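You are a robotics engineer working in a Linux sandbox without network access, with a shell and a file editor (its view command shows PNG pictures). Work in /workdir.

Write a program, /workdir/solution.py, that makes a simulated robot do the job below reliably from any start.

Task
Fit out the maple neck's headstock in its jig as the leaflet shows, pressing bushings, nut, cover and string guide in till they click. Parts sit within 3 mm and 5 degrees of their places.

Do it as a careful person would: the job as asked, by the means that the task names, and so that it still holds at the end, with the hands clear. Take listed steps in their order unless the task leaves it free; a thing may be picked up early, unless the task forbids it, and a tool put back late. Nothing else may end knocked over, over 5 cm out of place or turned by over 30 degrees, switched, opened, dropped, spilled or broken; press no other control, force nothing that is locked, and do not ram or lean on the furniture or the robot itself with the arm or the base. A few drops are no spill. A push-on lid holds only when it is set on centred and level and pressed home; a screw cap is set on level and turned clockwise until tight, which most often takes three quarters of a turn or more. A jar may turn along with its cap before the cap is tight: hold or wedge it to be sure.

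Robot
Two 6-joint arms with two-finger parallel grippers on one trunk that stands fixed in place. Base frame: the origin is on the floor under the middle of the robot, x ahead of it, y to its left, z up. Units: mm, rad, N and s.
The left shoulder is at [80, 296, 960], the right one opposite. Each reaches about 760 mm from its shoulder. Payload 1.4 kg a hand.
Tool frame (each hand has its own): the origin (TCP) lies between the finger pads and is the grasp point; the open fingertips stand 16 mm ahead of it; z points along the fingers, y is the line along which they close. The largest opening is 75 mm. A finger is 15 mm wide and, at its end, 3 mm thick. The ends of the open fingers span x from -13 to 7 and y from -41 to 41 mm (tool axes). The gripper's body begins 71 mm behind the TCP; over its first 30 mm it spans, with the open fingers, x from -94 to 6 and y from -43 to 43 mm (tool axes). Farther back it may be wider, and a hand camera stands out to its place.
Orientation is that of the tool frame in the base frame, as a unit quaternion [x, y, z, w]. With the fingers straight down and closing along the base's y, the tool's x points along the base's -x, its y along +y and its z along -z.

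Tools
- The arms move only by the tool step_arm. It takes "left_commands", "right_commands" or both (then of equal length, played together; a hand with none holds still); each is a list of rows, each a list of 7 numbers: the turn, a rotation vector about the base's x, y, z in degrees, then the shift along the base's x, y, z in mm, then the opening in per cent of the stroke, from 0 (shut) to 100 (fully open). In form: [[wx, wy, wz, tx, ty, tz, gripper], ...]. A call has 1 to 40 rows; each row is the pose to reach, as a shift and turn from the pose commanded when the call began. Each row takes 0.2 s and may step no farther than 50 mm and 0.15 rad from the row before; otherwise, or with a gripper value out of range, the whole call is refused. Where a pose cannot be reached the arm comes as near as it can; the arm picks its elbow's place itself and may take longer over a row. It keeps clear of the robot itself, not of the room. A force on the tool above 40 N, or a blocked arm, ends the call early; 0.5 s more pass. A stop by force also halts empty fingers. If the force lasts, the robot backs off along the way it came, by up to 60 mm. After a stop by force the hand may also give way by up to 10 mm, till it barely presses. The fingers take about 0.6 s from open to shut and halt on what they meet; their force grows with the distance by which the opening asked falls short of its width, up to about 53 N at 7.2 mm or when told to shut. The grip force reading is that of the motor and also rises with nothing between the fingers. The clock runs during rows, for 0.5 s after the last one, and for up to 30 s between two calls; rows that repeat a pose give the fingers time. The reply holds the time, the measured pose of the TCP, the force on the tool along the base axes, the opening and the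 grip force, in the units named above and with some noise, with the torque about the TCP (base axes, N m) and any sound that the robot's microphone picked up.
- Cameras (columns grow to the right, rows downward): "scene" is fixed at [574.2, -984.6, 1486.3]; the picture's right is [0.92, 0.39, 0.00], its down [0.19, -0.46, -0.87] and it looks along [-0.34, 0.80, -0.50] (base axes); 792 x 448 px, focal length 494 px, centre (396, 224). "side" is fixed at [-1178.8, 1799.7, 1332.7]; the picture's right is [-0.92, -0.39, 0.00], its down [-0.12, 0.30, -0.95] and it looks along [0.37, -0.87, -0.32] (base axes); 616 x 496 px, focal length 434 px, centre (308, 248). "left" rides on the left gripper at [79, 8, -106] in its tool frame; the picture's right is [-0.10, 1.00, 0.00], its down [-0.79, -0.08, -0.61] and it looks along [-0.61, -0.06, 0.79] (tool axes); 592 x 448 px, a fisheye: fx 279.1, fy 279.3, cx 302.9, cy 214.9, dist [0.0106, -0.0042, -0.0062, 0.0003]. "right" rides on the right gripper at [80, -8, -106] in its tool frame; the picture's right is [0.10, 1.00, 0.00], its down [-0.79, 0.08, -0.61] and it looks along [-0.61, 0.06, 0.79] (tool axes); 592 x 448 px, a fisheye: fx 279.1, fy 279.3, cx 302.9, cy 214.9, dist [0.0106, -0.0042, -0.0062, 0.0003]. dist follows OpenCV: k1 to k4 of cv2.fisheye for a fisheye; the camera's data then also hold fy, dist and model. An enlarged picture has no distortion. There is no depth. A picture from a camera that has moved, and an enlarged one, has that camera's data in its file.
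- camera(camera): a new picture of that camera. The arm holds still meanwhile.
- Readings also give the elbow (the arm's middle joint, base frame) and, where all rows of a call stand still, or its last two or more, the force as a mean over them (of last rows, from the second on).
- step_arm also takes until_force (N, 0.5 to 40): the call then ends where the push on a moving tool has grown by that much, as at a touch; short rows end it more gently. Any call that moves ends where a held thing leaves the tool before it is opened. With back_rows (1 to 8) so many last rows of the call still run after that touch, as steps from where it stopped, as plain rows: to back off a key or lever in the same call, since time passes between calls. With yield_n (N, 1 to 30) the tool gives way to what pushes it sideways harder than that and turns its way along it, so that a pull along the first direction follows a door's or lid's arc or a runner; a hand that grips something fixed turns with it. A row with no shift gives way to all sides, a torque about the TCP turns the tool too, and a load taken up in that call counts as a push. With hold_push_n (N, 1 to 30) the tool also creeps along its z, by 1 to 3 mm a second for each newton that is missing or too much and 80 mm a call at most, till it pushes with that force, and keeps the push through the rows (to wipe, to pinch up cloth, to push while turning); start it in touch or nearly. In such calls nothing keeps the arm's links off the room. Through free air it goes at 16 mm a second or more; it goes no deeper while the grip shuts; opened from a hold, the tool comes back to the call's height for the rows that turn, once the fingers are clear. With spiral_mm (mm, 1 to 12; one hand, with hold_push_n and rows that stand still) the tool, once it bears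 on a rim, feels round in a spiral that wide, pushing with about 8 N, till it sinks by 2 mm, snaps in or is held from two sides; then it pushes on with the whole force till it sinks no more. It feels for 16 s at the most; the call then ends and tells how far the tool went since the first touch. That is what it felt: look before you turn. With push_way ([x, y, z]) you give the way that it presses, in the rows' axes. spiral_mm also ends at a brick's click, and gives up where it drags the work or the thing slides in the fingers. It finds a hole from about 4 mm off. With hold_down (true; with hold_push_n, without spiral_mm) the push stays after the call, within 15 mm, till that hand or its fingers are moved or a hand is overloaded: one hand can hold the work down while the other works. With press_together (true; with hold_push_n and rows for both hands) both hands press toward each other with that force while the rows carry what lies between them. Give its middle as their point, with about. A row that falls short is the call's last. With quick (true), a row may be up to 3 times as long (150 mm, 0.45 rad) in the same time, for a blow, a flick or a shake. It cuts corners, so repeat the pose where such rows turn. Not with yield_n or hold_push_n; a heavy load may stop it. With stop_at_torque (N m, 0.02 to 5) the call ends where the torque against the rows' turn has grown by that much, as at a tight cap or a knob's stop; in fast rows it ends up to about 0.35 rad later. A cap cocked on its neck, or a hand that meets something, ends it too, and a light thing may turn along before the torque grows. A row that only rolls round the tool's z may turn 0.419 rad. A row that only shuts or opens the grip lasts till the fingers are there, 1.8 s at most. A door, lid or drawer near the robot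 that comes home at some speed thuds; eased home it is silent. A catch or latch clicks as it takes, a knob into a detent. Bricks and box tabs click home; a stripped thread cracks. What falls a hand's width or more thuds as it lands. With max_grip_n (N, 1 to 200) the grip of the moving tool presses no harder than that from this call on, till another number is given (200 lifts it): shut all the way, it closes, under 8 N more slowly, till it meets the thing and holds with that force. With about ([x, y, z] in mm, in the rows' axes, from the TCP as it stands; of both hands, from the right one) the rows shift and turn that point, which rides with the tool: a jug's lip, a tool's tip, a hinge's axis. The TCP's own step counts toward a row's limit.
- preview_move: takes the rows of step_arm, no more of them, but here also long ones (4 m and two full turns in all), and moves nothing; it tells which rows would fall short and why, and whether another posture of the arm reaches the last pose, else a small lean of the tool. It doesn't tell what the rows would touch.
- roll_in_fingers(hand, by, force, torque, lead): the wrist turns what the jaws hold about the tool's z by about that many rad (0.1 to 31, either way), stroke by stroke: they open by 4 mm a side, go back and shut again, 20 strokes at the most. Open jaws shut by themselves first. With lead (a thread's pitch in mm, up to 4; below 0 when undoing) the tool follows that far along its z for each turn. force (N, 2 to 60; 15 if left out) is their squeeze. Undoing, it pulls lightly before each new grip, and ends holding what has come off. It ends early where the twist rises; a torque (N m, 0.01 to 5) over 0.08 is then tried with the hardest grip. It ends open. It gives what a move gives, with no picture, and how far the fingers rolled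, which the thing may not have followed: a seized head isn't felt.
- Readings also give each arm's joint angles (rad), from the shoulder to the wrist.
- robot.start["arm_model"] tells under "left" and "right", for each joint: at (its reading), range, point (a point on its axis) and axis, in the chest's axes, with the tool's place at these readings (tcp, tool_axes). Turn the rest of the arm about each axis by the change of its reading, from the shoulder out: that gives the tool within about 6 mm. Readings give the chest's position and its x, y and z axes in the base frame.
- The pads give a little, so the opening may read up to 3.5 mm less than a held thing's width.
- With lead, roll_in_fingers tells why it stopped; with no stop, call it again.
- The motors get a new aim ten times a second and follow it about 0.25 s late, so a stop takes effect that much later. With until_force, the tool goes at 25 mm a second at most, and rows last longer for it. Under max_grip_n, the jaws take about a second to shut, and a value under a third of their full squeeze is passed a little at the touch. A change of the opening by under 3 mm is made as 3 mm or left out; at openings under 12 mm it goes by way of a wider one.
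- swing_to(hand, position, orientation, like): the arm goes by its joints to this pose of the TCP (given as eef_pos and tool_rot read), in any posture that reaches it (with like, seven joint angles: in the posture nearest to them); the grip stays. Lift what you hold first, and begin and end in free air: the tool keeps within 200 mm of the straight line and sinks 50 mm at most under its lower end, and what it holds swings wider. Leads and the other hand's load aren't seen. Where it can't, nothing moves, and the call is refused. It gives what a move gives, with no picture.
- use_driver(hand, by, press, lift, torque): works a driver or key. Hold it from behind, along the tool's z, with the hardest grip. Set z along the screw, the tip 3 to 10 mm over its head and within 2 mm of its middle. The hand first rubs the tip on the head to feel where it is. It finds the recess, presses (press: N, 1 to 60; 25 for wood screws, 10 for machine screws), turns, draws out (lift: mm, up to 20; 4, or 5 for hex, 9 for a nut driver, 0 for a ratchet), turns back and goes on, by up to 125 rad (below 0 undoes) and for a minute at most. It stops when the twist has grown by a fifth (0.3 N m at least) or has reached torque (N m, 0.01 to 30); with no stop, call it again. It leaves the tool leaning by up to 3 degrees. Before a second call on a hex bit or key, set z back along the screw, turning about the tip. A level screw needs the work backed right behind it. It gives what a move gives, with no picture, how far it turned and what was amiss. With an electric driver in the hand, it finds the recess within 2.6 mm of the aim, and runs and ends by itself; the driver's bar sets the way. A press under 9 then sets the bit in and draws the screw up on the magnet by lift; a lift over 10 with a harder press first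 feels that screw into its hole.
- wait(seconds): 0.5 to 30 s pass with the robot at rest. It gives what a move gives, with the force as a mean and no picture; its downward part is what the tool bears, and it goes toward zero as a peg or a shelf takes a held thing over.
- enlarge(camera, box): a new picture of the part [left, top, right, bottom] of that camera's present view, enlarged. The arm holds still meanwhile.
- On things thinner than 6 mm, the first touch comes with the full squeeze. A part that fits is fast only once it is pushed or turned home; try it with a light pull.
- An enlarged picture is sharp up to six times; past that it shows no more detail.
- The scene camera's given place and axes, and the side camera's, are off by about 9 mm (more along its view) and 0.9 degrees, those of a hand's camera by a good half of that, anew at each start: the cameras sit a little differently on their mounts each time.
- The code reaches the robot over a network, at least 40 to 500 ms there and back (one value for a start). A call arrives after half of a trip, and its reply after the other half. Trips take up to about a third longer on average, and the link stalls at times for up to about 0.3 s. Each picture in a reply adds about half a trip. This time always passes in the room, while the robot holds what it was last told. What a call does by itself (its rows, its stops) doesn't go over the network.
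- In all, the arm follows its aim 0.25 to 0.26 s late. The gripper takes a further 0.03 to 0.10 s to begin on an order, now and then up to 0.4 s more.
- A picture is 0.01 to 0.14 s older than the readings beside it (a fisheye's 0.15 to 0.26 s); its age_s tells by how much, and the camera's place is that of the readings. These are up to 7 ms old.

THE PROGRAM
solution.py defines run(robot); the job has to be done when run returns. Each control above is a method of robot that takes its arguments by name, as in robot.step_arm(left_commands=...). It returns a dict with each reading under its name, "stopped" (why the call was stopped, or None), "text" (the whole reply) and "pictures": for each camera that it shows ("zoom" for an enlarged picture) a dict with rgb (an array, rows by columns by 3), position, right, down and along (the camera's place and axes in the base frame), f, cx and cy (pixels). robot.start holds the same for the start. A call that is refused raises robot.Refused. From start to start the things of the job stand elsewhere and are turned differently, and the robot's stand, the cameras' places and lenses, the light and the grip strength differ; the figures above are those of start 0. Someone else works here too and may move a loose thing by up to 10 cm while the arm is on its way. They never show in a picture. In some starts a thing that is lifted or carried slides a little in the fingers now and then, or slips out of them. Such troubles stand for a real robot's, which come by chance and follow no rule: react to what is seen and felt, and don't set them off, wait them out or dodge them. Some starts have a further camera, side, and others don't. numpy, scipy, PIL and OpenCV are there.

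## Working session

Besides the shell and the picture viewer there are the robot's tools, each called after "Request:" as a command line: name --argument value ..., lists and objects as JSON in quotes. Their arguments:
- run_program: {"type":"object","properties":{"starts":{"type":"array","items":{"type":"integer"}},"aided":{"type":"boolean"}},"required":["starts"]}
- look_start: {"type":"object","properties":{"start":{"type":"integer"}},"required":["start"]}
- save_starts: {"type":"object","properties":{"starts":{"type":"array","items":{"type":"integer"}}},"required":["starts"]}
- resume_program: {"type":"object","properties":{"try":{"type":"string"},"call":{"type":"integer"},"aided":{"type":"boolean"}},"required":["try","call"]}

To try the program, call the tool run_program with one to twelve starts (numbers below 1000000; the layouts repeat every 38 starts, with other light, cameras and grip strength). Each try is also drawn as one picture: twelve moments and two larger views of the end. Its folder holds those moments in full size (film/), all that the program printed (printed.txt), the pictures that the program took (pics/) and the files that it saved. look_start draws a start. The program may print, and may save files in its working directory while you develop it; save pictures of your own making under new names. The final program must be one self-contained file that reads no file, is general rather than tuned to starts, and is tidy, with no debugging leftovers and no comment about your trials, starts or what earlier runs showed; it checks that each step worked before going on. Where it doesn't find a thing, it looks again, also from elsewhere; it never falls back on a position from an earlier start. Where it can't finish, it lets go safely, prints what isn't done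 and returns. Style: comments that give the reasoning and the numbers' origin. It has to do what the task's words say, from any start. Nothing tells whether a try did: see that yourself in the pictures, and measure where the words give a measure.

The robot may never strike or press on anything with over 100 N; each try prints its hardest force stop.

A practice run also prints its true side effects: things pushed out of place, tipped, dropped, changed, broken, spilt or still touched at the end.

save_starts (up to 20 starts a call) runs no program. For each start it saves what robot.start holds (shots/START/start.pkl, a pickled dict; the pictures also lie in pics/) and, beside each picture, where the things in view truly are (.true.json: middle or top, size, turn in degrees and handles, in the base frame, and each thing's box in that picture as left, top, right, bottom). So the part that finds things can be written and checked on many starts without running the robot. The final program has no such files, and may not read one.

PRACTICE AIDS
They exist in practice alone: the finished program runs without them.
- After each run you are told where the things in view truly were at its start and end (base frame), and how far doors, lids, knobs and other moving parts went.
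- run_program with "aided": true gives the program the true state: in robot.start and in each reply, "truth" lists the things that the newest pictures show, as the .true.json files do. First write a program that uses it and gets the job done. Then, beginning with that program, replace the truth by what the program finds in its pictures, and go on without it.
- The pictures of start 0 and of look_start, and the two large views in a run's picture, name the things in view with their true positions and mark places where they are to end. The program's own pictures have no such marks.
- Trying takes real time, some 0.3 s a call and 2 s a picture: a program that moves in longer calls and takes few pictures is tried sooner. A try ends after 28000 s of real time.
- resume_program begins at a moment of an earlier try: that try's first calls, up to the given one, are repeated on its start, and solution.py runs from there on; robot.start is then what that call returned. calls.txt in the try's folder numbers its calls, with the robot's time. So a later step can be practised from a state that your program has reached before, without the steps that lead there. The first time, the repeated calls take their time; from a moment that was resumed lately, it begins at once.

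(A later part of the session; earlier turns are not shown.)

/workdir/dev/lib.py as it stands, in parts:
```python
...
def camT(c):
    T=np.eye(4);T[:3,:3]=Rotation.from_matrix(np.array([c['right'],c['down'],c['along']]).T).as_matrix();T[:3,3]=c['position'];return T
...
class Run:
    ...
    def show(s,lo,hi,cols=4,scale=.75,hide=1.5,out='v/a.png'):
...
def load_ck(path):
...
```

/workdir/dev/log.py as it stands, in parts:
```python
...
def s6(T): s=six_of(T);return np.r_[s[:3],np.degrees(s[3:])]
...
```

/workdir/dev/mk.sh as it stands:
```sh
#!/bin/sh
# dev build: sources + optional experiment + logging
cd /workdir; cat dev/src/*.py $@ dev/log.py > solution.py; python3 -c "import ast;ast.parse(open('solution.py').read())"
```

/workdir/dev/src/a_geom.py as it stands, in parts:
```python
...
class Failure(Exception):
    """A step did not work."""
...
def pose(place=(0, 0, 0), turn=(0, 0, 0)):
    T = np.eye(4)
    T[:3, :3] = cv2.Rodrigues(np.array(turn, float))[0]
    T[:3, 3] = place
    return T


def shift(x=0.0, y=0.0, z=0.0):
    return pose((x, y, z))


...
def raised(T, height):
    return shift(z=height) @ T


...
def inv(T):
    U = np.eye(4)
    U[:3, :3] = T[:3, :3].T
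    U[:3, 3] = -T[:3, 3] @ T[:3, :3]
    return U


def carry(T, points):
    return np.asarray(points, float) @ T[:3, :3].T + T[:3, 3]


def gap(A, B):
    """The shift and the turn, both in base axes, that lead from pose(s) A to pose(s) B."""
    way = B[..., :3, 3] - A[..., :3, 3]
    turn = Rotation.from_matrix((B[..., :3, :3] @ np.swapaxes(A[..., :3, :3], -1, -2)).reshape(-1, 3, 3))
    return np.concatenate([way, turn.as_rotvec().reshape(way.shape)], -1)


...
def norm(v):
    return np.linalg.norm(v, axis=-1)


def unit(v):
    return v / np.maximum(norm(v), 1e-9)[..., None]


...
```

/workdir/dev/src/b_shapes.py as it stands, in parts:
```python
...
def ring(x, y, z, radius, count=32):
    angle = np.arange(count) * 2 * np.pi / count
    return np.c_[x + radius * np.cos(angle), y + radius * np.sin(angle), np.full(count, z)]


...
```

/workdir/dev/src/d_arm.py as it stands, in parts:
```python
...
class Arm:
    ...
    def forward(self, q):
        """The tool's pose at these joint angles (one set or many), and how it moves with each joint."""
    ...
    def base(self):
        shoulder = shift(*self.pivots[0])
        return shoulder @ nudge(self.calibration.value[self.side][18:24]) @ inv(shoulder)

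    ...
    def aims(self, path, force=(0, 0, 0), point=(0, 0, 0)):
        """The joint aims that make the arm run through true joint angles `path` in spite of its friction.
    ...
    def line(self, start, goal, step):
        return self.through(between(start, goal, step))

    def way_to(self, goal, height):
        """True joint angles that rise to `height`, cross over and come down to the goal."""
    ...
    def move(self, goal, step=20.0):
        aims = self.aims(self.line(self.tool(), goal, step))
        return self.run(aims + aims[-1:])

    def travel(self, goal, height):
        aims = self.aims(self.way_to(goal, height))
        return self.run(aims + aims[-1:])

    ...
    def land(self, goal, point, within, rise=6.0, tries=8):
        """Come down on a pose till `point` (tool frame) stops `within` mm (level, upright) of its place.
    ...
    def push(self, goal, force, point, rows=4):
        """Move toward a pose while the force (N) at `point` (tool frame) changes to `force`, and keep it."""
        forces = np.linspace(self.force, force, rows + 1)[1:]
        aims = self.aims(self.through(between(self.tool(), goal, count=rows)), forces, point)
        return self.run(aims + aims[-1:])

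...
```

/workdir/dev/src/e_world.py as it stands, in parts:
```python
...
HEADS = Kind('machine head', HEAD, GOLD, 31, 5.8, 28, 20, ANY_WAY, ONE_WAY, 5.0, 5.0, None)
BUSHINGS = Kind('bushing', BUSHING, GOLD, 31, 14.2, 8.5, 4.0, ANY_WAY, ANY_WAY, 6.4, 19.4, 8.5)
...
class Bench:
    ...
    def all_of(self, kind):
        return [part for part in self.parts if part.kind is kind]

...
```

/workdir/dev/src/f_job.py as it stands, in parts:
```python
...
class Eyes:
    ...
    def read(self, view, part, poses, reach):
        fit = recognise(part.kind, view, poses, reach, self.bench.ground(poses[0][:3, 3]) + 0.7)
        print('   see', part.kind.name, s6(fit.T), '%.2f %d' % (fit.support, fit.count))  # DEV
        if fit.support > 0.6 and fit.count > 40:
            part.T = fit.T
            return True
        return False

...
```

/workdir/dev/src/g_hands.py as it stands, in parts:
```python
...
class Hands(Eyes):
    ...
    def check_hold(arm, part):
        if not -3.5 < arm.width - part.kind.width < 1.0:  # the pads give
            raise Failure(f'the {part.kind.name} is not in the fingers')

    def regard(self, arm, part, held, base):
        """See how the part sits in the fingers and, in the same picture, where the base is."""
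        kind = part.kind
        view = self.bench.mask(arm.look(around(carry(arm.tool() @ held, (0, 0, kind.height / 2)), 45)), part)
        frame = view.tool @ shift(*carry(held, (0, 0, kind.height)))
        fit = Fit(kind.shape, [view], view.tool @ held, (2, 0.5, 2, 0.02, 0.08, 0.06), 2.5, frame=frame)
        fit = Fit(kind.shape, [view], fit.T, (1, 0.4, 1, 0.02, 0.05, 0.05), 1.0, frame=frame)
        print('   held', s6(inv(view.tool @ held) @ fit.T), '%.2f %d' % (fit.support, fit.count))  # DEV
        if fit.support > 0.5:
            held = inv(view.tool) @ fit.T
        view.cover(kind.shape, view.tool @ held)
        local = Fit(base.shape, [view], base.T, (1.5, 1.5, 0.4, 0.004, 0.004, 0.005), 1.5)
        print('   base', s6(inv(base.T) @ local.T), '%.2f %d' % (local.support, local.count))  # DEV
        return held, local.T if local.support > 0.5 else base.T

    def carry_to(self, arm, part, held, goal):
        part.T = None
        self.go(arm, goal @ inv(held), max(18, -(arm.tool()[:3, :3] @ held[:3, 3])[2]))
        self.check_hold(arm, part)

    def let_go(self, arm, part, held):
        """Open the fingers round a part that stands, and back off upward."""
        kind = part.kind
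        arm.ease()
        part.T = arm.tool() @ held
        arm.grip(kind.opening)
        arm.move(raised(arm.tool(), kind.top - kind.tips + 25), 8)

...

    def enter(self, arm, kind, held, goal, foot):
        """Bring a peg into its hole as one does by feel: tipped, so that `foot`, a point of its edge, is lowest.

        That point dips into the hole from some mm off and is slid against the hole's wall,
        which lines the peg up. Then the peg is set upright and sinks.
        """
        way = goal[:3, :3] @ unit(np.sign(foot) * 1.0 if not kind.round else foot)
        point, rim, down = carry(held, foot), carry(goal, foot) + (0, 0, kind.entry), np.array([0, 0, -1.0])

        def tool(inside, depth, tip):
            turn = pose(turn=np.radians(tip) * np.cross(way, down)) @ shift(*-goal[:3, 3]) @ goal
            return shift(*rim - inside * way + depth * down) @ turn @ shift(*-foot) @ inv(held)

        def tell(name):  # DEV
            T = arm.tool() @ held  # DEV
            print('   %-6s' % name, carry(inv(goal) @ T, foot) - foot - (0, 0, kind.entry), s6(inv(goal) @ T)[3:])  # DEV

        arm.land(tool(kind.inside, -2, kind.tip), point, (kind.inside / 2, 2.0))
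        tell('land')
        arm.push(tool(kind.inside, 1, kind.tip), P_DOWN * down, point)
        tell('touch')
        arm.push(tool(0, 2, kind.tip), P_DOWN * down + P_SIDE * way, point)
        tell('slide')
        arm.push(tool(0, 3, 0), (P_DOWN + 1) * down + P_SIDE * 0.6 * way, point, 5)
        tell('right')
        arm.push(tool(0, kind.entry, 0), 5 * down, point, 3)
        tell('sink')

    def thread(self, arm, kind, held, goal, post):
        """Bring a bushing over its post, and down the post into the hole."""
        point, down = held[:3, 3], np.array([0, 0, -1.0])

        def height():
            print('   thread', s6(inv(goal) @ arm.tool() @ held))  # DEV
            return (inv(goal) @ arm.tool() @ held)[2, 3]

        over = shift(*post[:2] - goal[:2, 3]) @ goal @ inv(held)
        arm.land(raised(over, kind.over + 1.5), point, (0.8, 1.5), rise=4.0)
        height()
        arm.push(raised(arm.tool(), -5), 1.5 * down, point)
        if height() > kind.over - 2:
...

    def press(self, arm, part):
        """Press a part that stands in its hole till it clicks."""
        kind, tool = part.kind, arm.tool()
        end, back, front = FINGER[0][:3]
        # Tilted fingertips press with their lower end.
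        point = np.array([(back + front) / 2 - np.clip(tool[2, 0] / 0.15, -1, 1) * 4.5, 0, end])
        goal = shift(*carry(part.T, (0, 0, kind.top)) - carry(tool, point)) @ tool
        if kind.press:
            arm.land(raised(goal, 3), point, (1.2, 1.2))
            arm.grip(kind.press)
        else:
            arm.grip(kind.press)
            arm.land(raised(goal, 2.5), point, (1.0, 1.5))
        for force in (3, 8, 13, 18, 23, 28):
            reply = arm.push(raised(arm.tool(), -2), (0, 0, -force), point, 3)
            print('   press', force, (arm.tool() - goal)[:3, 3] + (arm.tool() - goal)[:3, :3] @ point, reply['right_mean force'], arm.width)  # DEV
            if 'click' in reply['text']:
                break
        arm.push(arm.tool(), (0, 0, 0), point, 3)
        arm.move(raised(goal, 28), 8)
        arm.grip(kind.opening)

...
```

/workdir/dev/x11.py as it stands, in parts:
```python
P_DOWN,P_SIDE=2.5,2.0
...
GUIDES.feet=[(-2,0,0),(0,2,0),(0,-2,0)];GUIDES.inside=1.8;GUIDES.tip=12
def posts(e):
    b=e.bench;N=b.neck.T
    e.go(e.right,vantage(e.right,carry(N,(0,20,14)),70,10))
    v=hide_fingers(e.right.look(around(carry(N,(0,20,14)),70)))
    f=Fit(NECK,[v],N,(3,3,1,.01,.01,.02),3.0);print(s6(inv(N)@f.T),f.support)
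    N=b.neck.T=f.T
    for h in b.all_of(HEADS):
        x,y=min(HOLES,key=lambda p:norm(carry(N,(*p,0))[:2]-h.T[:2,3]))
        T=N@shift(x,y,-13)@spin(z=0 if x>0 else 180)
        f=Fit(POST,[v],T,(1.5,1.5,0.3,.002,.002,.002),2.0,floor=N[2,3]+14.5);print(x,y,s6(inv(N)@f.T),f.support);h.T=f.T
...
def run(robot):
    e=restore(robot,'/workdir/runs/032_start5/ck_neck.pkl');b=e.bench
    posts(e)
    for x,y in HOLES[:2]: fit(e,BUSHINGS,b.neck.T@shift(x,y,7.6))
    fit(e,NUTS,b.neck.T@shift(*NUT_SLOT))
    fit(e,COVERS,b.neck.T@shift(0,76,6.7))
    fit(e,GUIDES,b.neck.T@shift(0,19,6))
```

View /workdir/v/a.png

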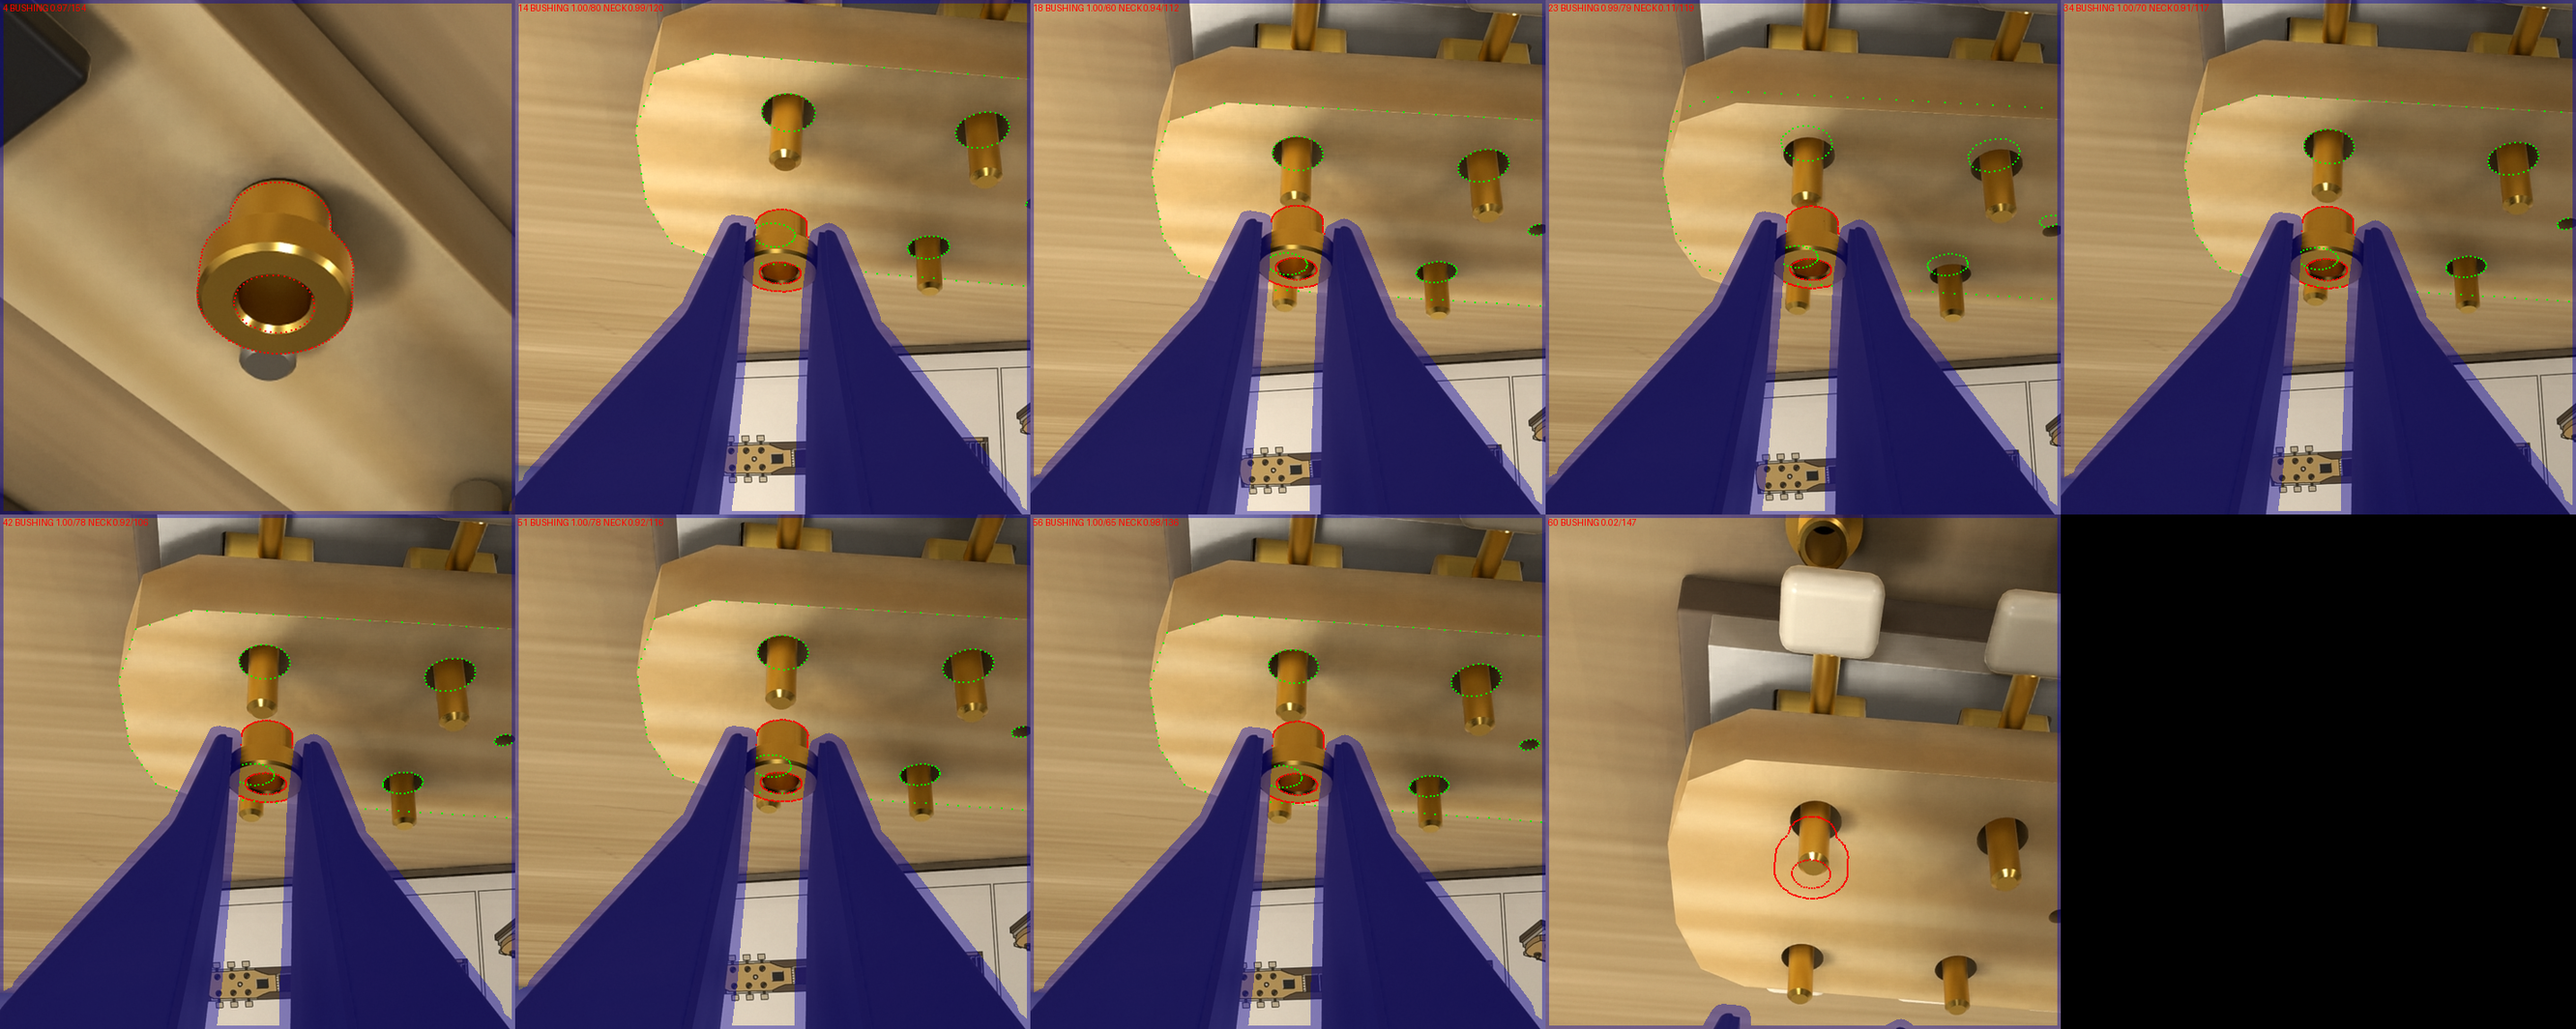

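```bash
cd /workdir; cat > dev/t.py <<'E'
exec(open('dev/lib.py').read())
for k in (33,31):
    r=Run(k);C=r.log['calls'];e=load_ck('runs/032_start5/ck_neck.pkl')
    for n,v in r.info.items():
        a=e.right if v['side']=='right' else e.left
        L=v['lens'];T=camT(L);R=a.forward(v['state'][0])[0]@a.mount
        print(k,n,(gap(R,T)*[1,1,1,1000,1000,1000]).round(1),L.get('age_s'),np.array(L['right']))
E
python3 dev/t.py; python3 - <<'E'
import pickle
L=pickle.load(open('/workdir/runs/033_start5/log.pkl','rb'))
print(L['calls'][22][2].keys(), L['calls'][22][2]['text'], L['calls'][22][2]['pictures'])
print(L['calls'][21][2]['text'])
E
```

```text
33 2 [-0.2  0.2  0.2  0.1 -1.1 -1. ] 0.248 [-0.07  1.   -0.02]
33 4 [-0.   0.8  0.4  0.1  0.5  1. ] 0.244 [-0.76  0.65 -0.04]
33 14 [-0.4  0.3  0.5 -1.7  0.9  0.8] 0.236 [-0.08  1.   -0.04]
33 18 [-0.5  0.   0.3 -0.8  0.4 -1.1] 0.224 [-0.07  1.   -0.02]
33 23 [-0.1 -0.   1.  -1.4 -0.8 -1. ] 0.242 [-0.06  1.   -0.02]
33 34 [ 0.1  0.3  0.6 -0.  -0.2 -0.4] 0.221 [-0.07  1.   -0.02]
33 42 [ 0.2  0.2  1.4 -0.2 -4.5  0.3] 0.249 [-0.07  1.   -0.02]
33 51 [-0.2  0.2  0.6  0.4  1.6 -0.9] 0.224 [-0.07  1.   -0.02]
33 56 [-0.2  0.2  0.8 -1.7  0.1 -2.5] 0.241 [-0.08  1.   -0.02]
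33 60 [-0.2  0.3  0.4  0.1 -0.9  0.4] 0.249 [-0.08  1.   -0.02]
31 2 [ 0.4  0.5  0.5  0.5  1.  -0.9] 0.24 [-0.55  0.84 -0.01]
31 9 [-0.1 -0.   0.6  1.  -0.1  0.6] 0.25 [-0.08  1.   -0.03]
31 16 [-0.  -0.   0.2 -0.4 -0.5  0.5] 0.224 [-0.08  1.   -0.02]
31 20 [-0.3  0.   0.3 -1.1 -1.1 -0.2] 0.245 [-0.08  1.   -0.02]
31 22 [-0.1  0.3  0.4 -0.1 -0.2 -0.8] 0.227 [-0.15  0.99 -0.02]
31 33 [-0.   0.   0.8  0.2  1.6 -0.6] 0.224 [-0.07  1.   -0.03]
31 39 [-0.4  0.3  0.2 -0.4 -0.3 -0.1] 0.229 [-0.05  1.   -0.02]
31 43 [-0.3 -0.2  0.3  0.7 -0.4 -0.7] 0.238 [-0.05  1.   -0.02]
31 45 [ 0.2  0.7 -0.1  0.   0.5 -1.4] 0.233 [-0.53  0.85 -0.01]
31 55 [-0.7  0.3  0.4 -0.4  0.1 -0.9] 0.225 [ 0.64  0.76 -0.04]
31 61 [-0.9 -0.2  0.2  0.1  0.1  0.6] 0.22 [ 0.66  0.75 -0.03]
31 65 [-1.1  0.1  0.5 -0.8 -1.3 -0.6] 0.24 [ 0.66  0.75 -0.04]
31 67 [-0.1  0.8  0.5 -1.1  0.2  0.7] 0.219 [-0.44  0.9  -0.01]
31 74 [ 0.4  0.   0.5 -0.8  1.2 -0.4] 0.233 [-0.34  0.94 -0.02]
31 80 [ 0.2  0.2  0.6 -0.3  0.2 -0.9] 0.228 [-0.36  0.93 -0.02]
31 84 [ 0.2  0.6  0.5 -1.4  0.8 -1.5] 0.227 [-0.35  0.94 -0.02]
31 86 [ 0.3  0.8  0.3 -1.   0.3 -1.9] 0.237 [-0.77  0.64  0.  ]
31 95 [-0.7 -0.1  0.5 -0.1  0.1 -0.8] 0.224 [ 0.43  0.9  -0.03]
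31 101 [-0.7  0.1  0.5 -1.3 -0.1 -0.9] 0.242 [ 0.42  0.91 -0.02]
31 105 [-0.7 -0.2  0.2  0.8 -1.4  0.7] 0.218 [ 0.42  0.91 -0.02]
31 107 [ 0.4  0.9  0.3 -0.1  1.3 -0.3] 0.25 [-0.9   0.44  0.01]
31 120 [-1.2 -0.3  0.4 -1.3 -0.1  1. ] 0.249 [ 0.65  0.76 -0.04]
31 128 [-1.2  0.1  0.5 -0.8  0.7  0.1] 0.234 [ 0.63  0.78 -0.02]
31 139 [-1.1 -0.2  0.6  0.  -0.4 -0.5] 0.239 [ 0.65  0.76 -0.  ]
31 143 [-0.9  0.   0.2 -0.5  0.2 -1.3] 0.225 [0.65 0.76 0.  ]
31 145 [-0.8 -0.2  0.6  0.6 -0.5  0.6] 0.232 [-0.07  1.   -0.03]
dict_keys(['stopped', 'text', '3.05 times; it has an f, cx and cy of its own', 'truth', 'pictures']) 3.05 times; it has an f, cx and cy of its own {'zoom': {'position': array([ 385.7, -294.9,  887.7]), 'right': array([-0.0625,  0.9978, -0.0218]), 'down': array([0.4811, 0.0493, 0.8753]), 'along': array([ 0.8745,  0.0442, -0.4831]), 'f': 850.5, 'cx': 321.8, 'cy': 378.5, 'age_s': 0.242}}
time_s: 464.6
left_eef_pos: [306.8, 396.1, 953.8]
left_tool_rot: [-0.024, 1.0, -0.007, 0.018]
left_contact_force: [1.8, 0.8, 0.2]
left_moment: [0.0, -0.05, -0.05]
left_width: 61.8
left_grasp_force: 0.1
left_joint angles: [-0.339, 0.11, 0.0, 1.808, 1.194, 1.548, -0.29]
left_elbow: [105.8, 316.0, 1221.9]
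right_eef_pos: [501.4, -289.9, 821.3]
right_tool_rot: [0.015, 0.979, 0.007, 0.202]
right_contact_force: [7.7, -0.5, -2.9]
right_moment: [-0.02, 0.09, -0.1]
right_width: 13.0
right_grasp_force: 50.1
right_joint angles: [0.017, 0.583, 0.0, 1.728, 0.424, 1.571, 0.049]
right_elbow: [225.0, -297.2, 1180.0]
right joints allow a turn about the tool's z of: [2.094, -2.094]
chest position: [0.1, 0.0, 959.9]
chest axes: [[1.0, 0.0, 0.0], [0.0, 1.0, 0.0], [0.0, 0.0, 1.0]]
```

```bash
cd /workdir; python3 - <<'E'
p='dev/src/d_arm.py';s=open(p).read()
s=s.replace('''        aims = self.aims(self.line(self.tool(), goal, step))
        return self.run(aims + aims[-1:])''','''        aims = self.aims(self.line(self.tool(), goal, step))
        return self.run(aims + aims[-1:] * 3)''')
s=s.replace('''        aims = self.aims(self.way_to(goal, height))
        return self.run(aims + aims[-1:])''','''        aims = self.aims(self.way_to(goal, height))
        return self.run(aims + aims[-1:] * 3)''')
open(p,'w').write(s)
p='dev/src/g_hands.py';s=open(p).read()
s=s.replace("(1.5, 1.5, 0.4, 0.004, 0.004, 0.005), 1.5)","(1.5, 1.5, 0.6, 0.004, 0.004, 0.005), 3.0)")
old=s[s.index("    def enter(self"):s.index("    def press(self")]
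new='''    def enter(self, arm, kind, held, goal, foot):
        """Bring a peg into its hole as one does by feel: tipped, so that `foot`, a point of its edge, is lowest.

        That point dips into the hole from some mm off and is slid against the hole's wall,
        which lines the peg up. Then the peg is set upright and sinks. A bushing goes onto its
        post the same way, with the edge of its bore.
        """
        low = goal[:3, :3] @ unit(foot if kind.round else np.sign(foot))
        way = -low if kind is BUSHINGS else low
        point, rim, down = carry(held, foot), carry(goal, foot) + (0, 0, kind.over), np.array([0, 0, -1.0])

        def tool(inside, depth, tip):
            turn = pose(turn=np.radians(tip) * np.cross(low, down)) @ shift(*-goal[:3, 3]) @ goal
            return shift(*rim - inside * way + depth * down) @ turn @ shift(*-foot) @ inv(held)

        def tell(name):  # DEV
            T = arm.tool() @ held  # DEV
            print('   %-6s' % name, carry(inv(goal) @ T, foot) - foot - (0, 0, kind.over), s6(inv(goal) @ T)[3:])  # DEV

        arm.land(tool(kind.inside, -2, kind.tip), point, (kind.inside / 2, 2.0))
        tell('land')
        arm.push(tool(kind.inside, 1, kind.tip), P_DOWN * down, point)
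        tell('touch')
        arm.push(tool(0, 2, kind.tip), P_DOWN * down + P_SIDE * way, point)
        tell('slide')
        arm.push(tool(0, 3, 0), (P_DOWN + 1) * down + P_SIDE * 0.6 * way, point, 5)
        tell('right')
        arm.push(tool(0, 5, 0), 4 * down, point, 3)
        tell('sink')

    def thread(self, arm, kind, held, goal):
        """Bring a bushing down its post and into the hole, pushing the post to the hole's middle if need be."""
        point, down = held[:3, 3], np.array([0, 0, -1.0])

        def height():
            print('   thread', s6(inv(goal) @ arm.tool() @ held))  # DEV
            return (inv(goal) @ arm.tool() @ held)[2, 3]

        arm.push(raised(goal, kind.entry - 2) @ inv(held), 2.5 * down, point, 5)
        for way in ring(0, 0, 0, 1, 5):
            if height() < kind.entry - 2:
                break
            arm.push(raised(goal, kind.entry - 3) @ inv(held), 3 * down + 2 * way, point, 3)
        arm.push(goal @ inv(held), 5 * down, point, 3)
        height()

    def insert(self, arm, part, held, base, goal):
        kind = part.kind
        seat = inv(base.T) @ goal
        self.carry_to(arm, part, held, raised(goal, kind.over + 8))
        for attempt in range(6):
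            held, local = self.regard(arm, part, held, base)
            goal = start = local @ seat
            if kind is BUSHINGS:
                head = min(self.bench.all_of(HEADS), key=lambda head: norm((head.T - goal)[:3, 3]))
                start = shift(*(carry(local @ inv(base.T) @ head.T, (0, 0, HEADS.top)) - goal[:3, 3])[:2]) @ goal
            foot = np.array(kind.feet[attempt % len(kind.feet)], float)
            self.enter(arm, kind, held, start, inv(start)[:3, :3] @ foot if kind.round else foot)
            if kind is BUSHINGS and (inv(goal) @ arm.tool() @ held)[2, 3] < kind.over - 2.5:
                self.thread(arm, kind, held, goal)
            self.check_hold(arm, part)
            if (inv(goal) @ arm.tool() @ held)[2, 3] < kind.entry - 2.5:
                break
            arm.move(raised(goal, kind.over + 8) @ inv(held), 5)
        else:
            raise Failure('not in')
        self.regard(arm, part, held, base)  # DEV
        self.let_go(arm, part, held)

'''
s=s.replace(old,new)
s=s.replace("reply['right_mean force'], arm.width","reply['right_contact_force'], arm.width")
open(p,'w').write(s)
E
sed -i 's/^def posts/BUSHINGS.feet=[(-3.2,0,0),(0,3.2,0),(0,-3.2,0)];BUSHINGS.inside=1.8;BUSHINGS.tip=12\ndef posts/' dev/x11.py
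sh dev/mk.sh dev/x11.py
```

```text
(no output)
```

Request:
resume_program --try "032_start5" --call 295 --aided true

```text
start 5: the program ran to its end; ended at 844 s after 264 calls; force stops 0; side effects: none; picture: runs/034_start5/film.png
truly, at the start (base frame, mm): fretted maple neck middle [307.0, 2.0, 753.0], turned -90.0 degrees; gold machine head middle [445.0, -334.0, 760.0], turned -18.0 degrees; gold machine head middle [453.0, -18.0, 760.0], turned 96.0 degrees; gold machine head middle [395.0, -259.0, 760.0], turned -86.0 degrees; gold machine head middle [392.0, -187.0, 760.0], turned 165.0 degrees; gold machine head middle [401.0, -122.0, 760.0], turned -62.0 degrees; gold machine head middle [469.0, -120.0, 760.0], turned -167.0 degrees; gold bushing middle [430.0, 362.0, 757.0], turned -78.0 degrees; gold bushing middle [430.0, 326.0, 757.0], turned -86.0 degrees; gold bushing middle [418.0, 292.0, 757.0], turned -94.0 degrees; gold bushing middle [418.0, 246.0, 757.0], turned -94.0 degrees; gold bushing middle [419.0, 209.0, 757.0], turned -96.0 degrees; gold bushing middle [415.0, 155.0, 757.0], turned -96.0 degrees; truss rod cover middle [425.0, 115.0, 753.0], turned -90.0 degrees; silver string guide middle [425.0, 73.0, 753.0], turned -90.0 degrees; white string nut middle [425.0, 37.0, 757.0], turned -90.0 degrees
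truly, at the end (base frame, mm): fretted maple neck middle [524.0, 3.0, 784.0], turned -90.0 degrees; gold machine head middle [559.0, -290.0, 777.0], turned -90.0 degrees; gold machine head middle [491.0, -215.0, 777.0], turned 90.0 degrees; gold machine head middle [559.0, -252.0, 777.0], turned -90.0 degrees; gold machine head middle [491.0, -252.0, 777.0], turned 90.0 degrees; gold machine head middle [559.0, -214.0, 777.0], turned -90.0 degrees; gold machine head middle [491.0, -290.0, 777.0], turned 90.0 degrees; gold bushing middle [430.0, 362.0, 757.0], turned -78.0 degrees; gold bushing middle [430.0, 326.0, 757.0], turned -86.0 degrees; gold bushing middle [418.0, 246.0, 757.0], turned -94.0 degrees; gold bushing middle [503.0, -252.0, 783.0], turned -99.0 degrees; gold bushing middle [503.0, -290.0, 783.0], turned -137.0 degrees; truss rod cover middle [506.0, -182.0, 791.0], turned -84.0 degrees; silver string guide middle [524.0, -233.0, 786.0], turned -120.0 degrees; white string nut middle [524.0, -137.0, 797.0], turned -90.0 degrees; leaflet middle [755.0, -95.0, 873.0], turned -75.0 degrees
right [ 528.25 -223.34  775.51   -0.07    0.15  -28.73] True tilt 15
   see string guide [421.47  81.7  743.84  -0.02   0.01   0.96] 0.84 167
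   land 3 [0.4  0.03 0.2 ] [0.17 1.25 2.4 ]
   grip [-0.34 -0.26 -0.12] 10.4
   held [ 2.67  1.13 -1.06 -2.09 -3.86  5.44] 0.96 116
   base [-0.79  0.11 -0.23  0.14 -0.03 -0.1 ] 1.00 97
   land 4 [-0.21  0.56  0.37] [ 2.31 -2.53  1.02]
   land   [2.   0.48 1.63] [  5.56 -10.12   0.03]
   touch  [-0.42  0.86 -1.69] [  5.42 -10.08  -0.14]
   slide  [-2.98 -0.51 -1.14] [  5.67 -10.33   0.09]
   right  [-5.36 -2.   -1.69] [-0.53  0.92  0.15]
   sink   [-5.11 -1.66 -1.74] [-0.46  0.98  0.18]
   held [-0.32  0.17  0.68  2.19 -0.39 -2.34] 0.95 116
   base [-0.97  1.32  0.33  0.12 -0.1  -0.03] 1.00 83
   land 2 [0.72 0.33 0.17] [ 0.56 -0.4   1.5 ]
   land   [ 0.37 -2.2   1.83] [-10.59  -5.74  -0.09]
   touch  [ 0.11 -1.57 -1.74] [-10.91  -5.65   0.14]
   slide  [-1.02  0.29 -1.28] [-10.33  -5.72  -0.01]
   right  [-1.81  2.24 -1.04] [0.2  0.08 0.31]
   sink   [-1.47  1.1  -1.65] [0.21 0.07 0.25]
   held [-0.    0.1  -0.07  0.22  0.17 -0.46] 0.92 120
   base [-0.61  0.49  0.33  0.15 -0.08 -0.19] 1.00 90
   land 1 [-0.63  0.42  0.72] [0. 0. 0.]
   land   [-0.14  1.53  1.28] [10.57  5.51  0.18]
   touch  [-1.02  0.4  -1.8 ] [10.02  5.75 -0.22]
   slide  [-0.35 -0.54 -1.89] [10.6   5.94  0.05]
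   right  [-0.52 -0.71 -1.67] [-0.23 -0.12 -0.07]
   sink   [-0.75  0.22 -1.84] [-0.26  0.13 -0.09]
   held [-0.04  0.02 -0.05  0.07  0.25  0.05] 0.89 116
   base [-0.71  0.67  0.28  0.07 -0.03 -0.03] 1.00 83
   land 4 [0.13 0.03 0.32] [ 1.93 -0.4   0.87]
   land   [1.46 0.77 1.68] [  5.63 -10.26   0.24]
   touch  [ 0.61  0.88 -5.67] [  5.42 -10.52  -0.  ]
   slide  [-0.75  0.23 -5.47] [  5.64 -10.45   0.02]
   right  [-1.15 -0.48 -7.89] [-0.27  0.26 -0.05]
   sink   [-0.06  0.08 -7.86] [-0.03  0.09  0.07]
   held [-0.51 -0.28 -0.1  -1.15  1.97 -0.39] 0.67 119
   base [-1.91  0.68 -0.28  0.05  0.04 -0.08] 1.00 75
   seated [-0.49  0.37 -0.01 -0.6   0.24  0.  ] 0.76 167
   land 2 [-0.64  0.08 -0.42] [-0.97  0.44 -0.75]
   press 3 [0.31 0.78 1.66] [-2.4, -1.6, 4.9] 0.0
   press 8 [0.16 0.58 0.73] [4.6, 0.7, 13.0] 0.0
   #257 heard: snap
   press 13 [-0.14  0.22 -0.88] [1.0, 0.5, 17.5] 0.0
   press 18 [-0.66  0.66 -1.79] [0.5, -0.2, 21.1] 0.0
   press 23 [-1.    0.22 -2.81] [-2.3, -1.0, 25.5] 0.0
   press 28 [-4.72 -0.11 -8.45] [4.6, -0.3, 29.0] 0.0
   seated [-1.28  0.81 -1.94 -0.84 -0.03 -0.  ] 0.76 168
calls 264 pics 32 real 255 s cpu 8 s
```

```bash
cd /workdir; cut -c1-150 runs/034_start5/printed.txt | sed -n 8,175p
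```

```text
move bushing [411.12 163.51 751.84  -0.03  -0.03   0.96] cost 0.55 right [ 508.53 -280.79  777.2    -0.09    0.15  -43.73] True tilt 25
   see bushing [408.23 164.09 751.8    0.02   0.     0.96] 0.97 155
   land 7 [0.11 0.27 0.3 ] [0.97 1.2  3.18]
   grip [-0.37  0.11 -0.16] 12.8
   held [ 0.2   0.16  1.53  1.12 -0.12 -1.95] 0.99 80
   base [-0.71 -1.84 -0.34  0.08 -0.12 -0.25] 0.93 115
   land 2 [ 0.48 -0.44  0.4 ] [ 1.82 -1.9   1.61]
   land   [-1.97 -1.26  1.6 ] [ 7.78 -8.36  0.27]
   touch  [-2.1  -1.88 -0.89] [ 8.43 -8.23 -0.17]
   slide  [-0.    0.01 -0.25] [ 8.55 -8.75  0.09]
   right  [ -2.82  -0.27 -10.77] [-0.02  0.8  -0.16]
   sink   [ -2.93  -0.6  -10.3 ] [-0.21  0.71  0.01]
   thread [-2.73 -0.88  7.41 -0.08  0.58  0.  ]
   thread [-1.47  0.56  7.38  0.25  0.26  0.01]
   thread [-1.82 -0.2   4.97  0.3   0.65 -0.05]
   thread [-2.77 -0.07  4.45 -0.06  0.44  0.12]
   thread [-2.41 -0.27  4.34 -0.19  0.31  0.19]
   thread [-2.57  0.21  4.17  0.18  0.53  0.39]
   held [ 0.65  0.66 -0.66 -0.84 -0.22  1.9 ] 0.99 67
   base [-1.45  0.07 -0.07  0.06 -0.11 -0.08] 0.94 120
   land 2 [-0.55  0.12  1.78] [ 2.6  -1.1   0.77]
   land   [-0.78  1.59  0.22] [-9.01 -8.13 -0.05]
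   touch  [-2.77  2.35 -1.64] [-8.99 -8.2   0.19]
   slide  [ 0.31 -1.29 -1.87] [-8.72 -8.33  0.02]
   right  [-0.16 -1.46 -7.12] [-0.02  0.22 -0.04]
   sink   [-0.34 -1.58 -6.45] [-0.3   0.09 -0.16]
   thread [-0.5  -0.7   3.91 -0.21  0.08 -0.31]
   thread [-0.68 -0.92  3.22 -0.3  -0.01  0.3 ]
   held [ 1.11  1.23 -0.28 -7.23  7.07 -0.81] 0.91 55
   base [-2.12  0.   -1.33  0.1   0.02 -0.03] 1.00 109
   seated [-0.27 -0.02 -0.17 -0.83  1.07 -0.  ] 1.00 48
   land 4 [-0.11  0.13  0.3 ] [ 2.11 -0.79  1.3 ]
   press 3 [ 0.04 -0.12  1.91] [-1.1, -1.0, 6.6] 7.8
   press 8 [-0.43 -0.68  1.02] [0.7, -0.2, 12.4] 7.8
   press 13 [-0.96 -0.76  0.2 ] [1.8, -0.1, 16.6] 7.8
   #52 heard: snap
   press 18 [-2.32  0.4  -1.7 ] [0.2, -1.5, 21.0] 7.8
   press 23 [-6.21 -0.8  -5.05] [0.2, -0.5, 25.3] 7.8
   press 28 [-8.74 -0.38 -8.91] [1.3, -0.9, 29.8] 7.8
   seated [-0.87  0.45 -1.66 -1.76  3.08 -0.  ] 0.98 50
move bushing [414.39 217.72 751.84  -0.01   0.03   0.93] cost 1.34 left [308.1   -1.85 739.71   0.     0.    15.  ] False tilt 5
   see bushing [413.76 217.31 751.84   0.07   0.03   0.94] 0.96 158
   land 6 [-0.54 -0.24  0.02] [ 1.85 -1.5   1.1 ]
   grip [ 0.07 -0.59 -0.03] 13.0
move bushing [307.55  -0.24 739.71   0.     0.    15.2 ] cost 0.08 right [ 507.68 -242.8   777.18   -0.03    0.17    1.27] True tilt 5
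   see bushing [308.23  -0.43 739.71  -0.08   0.07  15.15] 0.98 155
   land 3 [ 0.35 -0.09  0.5 ] [-0.53  0.81  0.43]
   grip [-0.22 -0.32 -0.49] 13.0
   held [ 0.1   0.13 -0.29 -0.13  1.01 -0.25] 0.84 92
   base [-0.67 -0.03  0.07  0.04  0.05 -0.12] 1.00 105
   land 8 [0.29 1.51 1.08] [ 0.89 -0.56 -0.03]
   land   [-2.2  -1.46  0.91] [ -0.31 -11.69  -0.19]
   touch  [-4.38  1.92  0.12] [ -0.43 -11.87   0.4 ]
   slide  [ 2.3   0.76 -2.23] [  0.17 -12.32   0.2 ]
   right  [  1.75   1.14 -12.72] [ 0.21 -0.38  0.04]
   sink   [  0.94   0.68 -11.59] [ 0.27 -0.21  0.15]
   thread [ 0.9   0.57  4.96  0.42 -0.23 -0.37]
   thread [ 1.82  0.57  3.27  0.08 -0.43 -0.02]
   thread [ 1.03  1.03  2.53 -0.32 -0.18  0.26]
   held [ 1.42  1.08 -2.19 -1.71  2.22  0.67] 0.90 51
   base [-0.52  0.84 -0.82 -0.05  0.    0.1 ] 1.00 56
   seated [-0.33  0.05  1.23 -1.16  2.41 -0.  ] 0.97 91
   land 3 [-0.89  0.53 -0.39] [ 0.53 -1.43  0.18]
   press 3 [-0.24 -0.58  0.36] [-3.6, -1.6, 4.0] 8.1
   press 8 [-0.6  -0.51 -0.6 ] [0.8, -0.2, 10.9] 8.1
   press 13 [-1.15 -0.52 -1.49] [-0.5, 0.4, 15.5] 8.1
   #114 heard: snap
   press 18 [-1.03 -0.35 -2.78] [-1.6, -1.1, 20.2] 8.1
   press 23 [-1.34 -0.32 -3.89] [-1.6, -0.4, 25.5] 8.1
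   press 28 [-4.95 -0.8  -9.15] [-0.5, -0.6, 29.3] 7.8
   seated [-0.87  0.59 -0.2  -2.91  2.08 -0.  ] 0.95 61
move nut [422.73  45.71 751.84  -0.01  -0.     1.06] cost 0.08 right [ 526.17 -127.66  789.97   -0.03    0.17    1.27] True tilt 10
   see nut [422.12  46.38 751.85  -0.01  -0.     1.13] 0.97 181
   land 3 [ 0.53 -0.87 -0.06] [ 0.06  0.62 -0.06]
   grip [-0.49 -0.88  0.15] 4.9
   held [ 0.25 -0.08  0.51 -0.17  0.42 -0.03] 1.00 71
   base [-1.09  1.39 -0.05  0.14  0.03  0.01] 0.99 71
   land 3 [0.04 0.29 1.88] [1.63 0.91 0.97]
   land   [-0.06 -2.28  0.12] [-5.34  0.43 -0.04]
   touch  [-0.3  -1.11 -1.47] [-5.    0.01  0.24]
   slide  [-0.49  0.34 -3.24] [-4.84  0.29 -0.04]
   right  [ 0.15 -0.95 -3.34] [ 0.21  0.16 -0.11]
   sink   [-0.08 -0.71 -3.29] [-0.05 -0.28  0.07]
   held [ 0.36 -0.01 -0.4  -0.21 -0.46 -0.1 ] 1.00 71
   base [-1.12  0.64  0.55  0.19  0.04 -0.08] 0.98 65
   seated [-0.14  0.77  1.28  0.29 -0.59  0.02] 0.96 99
   land 2 [ 0.77 -0.39  0.63] [-0.63  1.44  0.27]
   press 3 [-1.05  0.65  1.53] [11.0, 3.3, 3.3] 0.0
   press 8 [-1.49  0.75  0.47] [-0.3, -0.6, 4.7] 0.0
   #148 heard: snap
   press 13 [-2.09  0.44 -2.32] [4.4, 1.6, 16.3] 0.0
   press 18 [-2.72  1.21 -3.04] [-4.4, -2.6, 19.6] 0.0
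   press 23 [-3.77  0.17 -4.76] [-1.4, -1.1, 25.3] 0.0
   press 28 [ -6.57   0.11 -10.59] [-3.5, -1.2, 28.7] 0.0
   seated [-0.22  1.55  0.21 -0.96 -1.08  0.11] 0.97 96
move truss rod cover [421.26 123.63 747.82  -0.04  -0.05   0.97] cost 2.34 right [ 526.99 -166.35  776.19   -0.03    0.17    1.27] True tilt 25
   see truss rod cover [419.66 123.98 747.78   0.01   0.03   1.3 ] 0.99 188
   land 4 [ 0.82 -0.66  0.23] [-1.04 -0.69 -3.05]
   grip [-0.83 -0.68  0.13] 28.7
   held [ 3.67  0.01 -1.75 -0.66 -0.81 -0.11] 1.00 103
   base [-1.31  1.18 -0.02 -0.07 -0.08 -0.07] 0.96 103
   land 1 [1.01 1.02 1.95] [0. 0. 0.]
   land   [1.08 1.11 0.04] [ 6.36 -5.93  0.06]
   touch  [ 0.12  0.95 -1.93] [ 5.96 -5.93 -0.26]
   slide  [-1.09 -0.02 -2.22] [ 6.57 -6.11  0.19]
   right  [-3.26 -2.47 -2.27] [-0.21  0.15  0.13]
   sink   [-2.59 -2.02 -1.59] [-0.67  0.48 -0.15]
   held [ 1.02 -0.02 -0.69 -0.24 -0.26 -0.35] 0.99 104
   base [-0.89  0.23 -0.24  0.16 -0.22 -0.22] 0.94 83
   land 2 [ 0.06  1.38 -0.63] [ 1.16 -0.82  1.24]
   land   [ 2.04 -3.47  2.64] [-6.51 -6.14 -0.  ]
   touch  [ 0.26 -3.99 -2.68] [-7.13 -5.86 -0.17]
   slide  [-0.61 -1.94 -2.65] [-6.61 -5.91 -0.08]
   right  [-2.65 -0.69 -3.06] [-0.27  0.44  0.02]
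   sink   [-2.18 -0.98 -2.76] [-0.11  0.56 -0.1 ]
   held [ 0.27  0.07 -0.15  0.17  0.19  0.3 ] 1.00 102
   base [-1.9   0.75 -0.5   0.12  0.19 -0.07] 1.00 57
   seated [-1.41 -0.08  3.55  0.01  1.3   0.28] 1.00 188
   land 8 [-2.13 -2.01 -1.85] [-4.46 -2.11 -4.97]
   press 3 [6.26 3.81 1.76] [1.2, 0.3, 3.9] 0.0
   press 8 [ 6.92  2.11 -6.76] [-5.1, -1.5, 9.2] 0.0
   press 13 [ 6.1   3.04 -7.87] [0.6, -0.7, 16.9] 0.0
   press 18 [ 4.44  1.68 -9.18] [-1.3, -0.7, 21.8] 0.0
   press 23 [  1.2    1.84 -12.12] [0.8, -0.9, 26.5] 0.0
   press 28 [ -1.29   0.72 -16.85] [-0.2, -0.7, 29.5] 0.0
   seated [-0.13  0.65  9.12 -1.08  0.24 -1.42] 0.02 187
move string guide [422.07  81.69 743.85   0.03   0.02   0.96] cost 0.12 right [ 528.25 -223.34  775.51   -0.07    0.15  -28.73] True tilt 15
   see string guide [421.47  81.7  743.84  -0.02   0.01   0.96] 0.84 167
   land 3 [0.4  0.03 0.2 ] [0.17 1.25 2.4 ]
   grip [-0.34 -0.26 -0.12] 10.4
   held [ 2.67  1.13 -1.06 -2.09 -3.86  5.44] 0.96 116
   base [-0.79  0.11 -0.23  0.14 -0.03 -0.1 ] 1.00 97
   land 4 [-0.21  0.56  0.37] [ 2.31 -2.53  1.02]
   land   [2.   0.48 1.63] [  5.56 -10.12   0.03]
   touch  [-0.42  0.86 -1.69] [  5.42 -10.08  -0.14]
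   slide  [-2.98 -0.51 -1.14] [  5.67 -10.33   0.09]
   right  [-5.36 -2.   -1.69] [-0.53  0.92  0.15]
   sink   [-5.11 -1.66 -1.74] [-0.46  0.98  0.18]
   held [-0.32  0.17  0.68  2.19 -0.39 -2.34] 0.95 116
   base [-0.97  1.32  0.33  0.12 -0.1  -0.03] 1.00 83
   land 2 [0.72 0.33 0.17] [ 0.56 -0.4   1.5 ]
   land   [ 0.37 -2.2   1.83] [-10.59  -5.74  -0.09]
   touch  [ 0.11 -1.57 -1.74] [-10.91  -5.65   0.14]
   slide  [-1.02  0.29 -1.28] [-10.33  -5.72  -0.01]
   right  [-1.81  2.24 -1.04] [0.2  0.08 0.31]
   sink   [-1.47  1.1  -1.65] [0.21 0.07 0.25]
   held [-0.    0.1  -0.07  0.22  0.17 -0.46] 0.92 120
   base [-0.61  0.49  0.33  0.15 -0.08 -0.19] 1.00 90
   land 1 [-0.63  0.42  0.72] [0. 0. 0.]
   land   [-0.14  1.53  1.28] [10.57  5.51  0.18]
   touch  [-1.02  0.4  -1.8 ] [10.02  5.75 -0.22]
   slide  [-0.35 -0.54 -1.89] [10.6   5.94  0.05]
   right  [-0.52 -0.71 -1.67] [-0.23 -0.12 -0.07]
   sink   [-0.75  0.22 -1.84] [-0.26  0.13 -0.09]
   held [-0.04  0.02 -0.05  0.07  0.25  0.05] 0.89 116
   base [-0.71  0.67  0.28  0.07 -0.03 -0.03] 1.00 83
   land 4 [0.13 0.03 0.32] [ 1.93 -0.4   0.87]
   land   [1.46 0.77 1.68] [  5.63 -10.26   0.24]
   touch  [ 0.61  0.88 -5.67] [  5.42 -10.52  -0.  ]
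   slide  [-0.75  0.23 -5.47] [  5.64 -10.45   0.02]
   right  [-1.15 -0.48 -7.89] [-0.27  0.26 -0.05]
   sink   [-0.06  0.08 -7.86] [-0.03  0.09  0.07]
   held [-0.51 -0.28 -0.1  -1.15  1.97 -0.39] 0.67 119
   base [-1.91  0.68 -0.28  0.05  0.04 -0.08] 1.00 75
   seated [-0.49  0.37 -0.01 -0.6   0.24  0.  ] 0.76 167
   land 2 [-0.64  0.08 -0.42] [-0.97  0.44 -0.75]
   press 3 [0.31 0.78 1.66] [-2.4, -1.6, 4.9] 0.0
   press 8 [0.16 0.58 0.73] [4.6, 0.7, 13.0] 0.0
```

```bash
cd /workdir; cat > dev/t.py <<'E'
exec(open('dev/lib.py').read())
r=Run(34);ns=list(r.info);print(ns)
r.show(ns[2],ns[-1],6,0.7)
E
python3 dev/t.py
```

```text
[2, 4, 16, 30, 39, 43, 58, 61, 78, 86, 102, 106, 120, 122, 130, 138, 142, 155, 157, 166, 173, 180, 184, 203, 205, 213, 223, 231, 238, 247, 251, 264]
```

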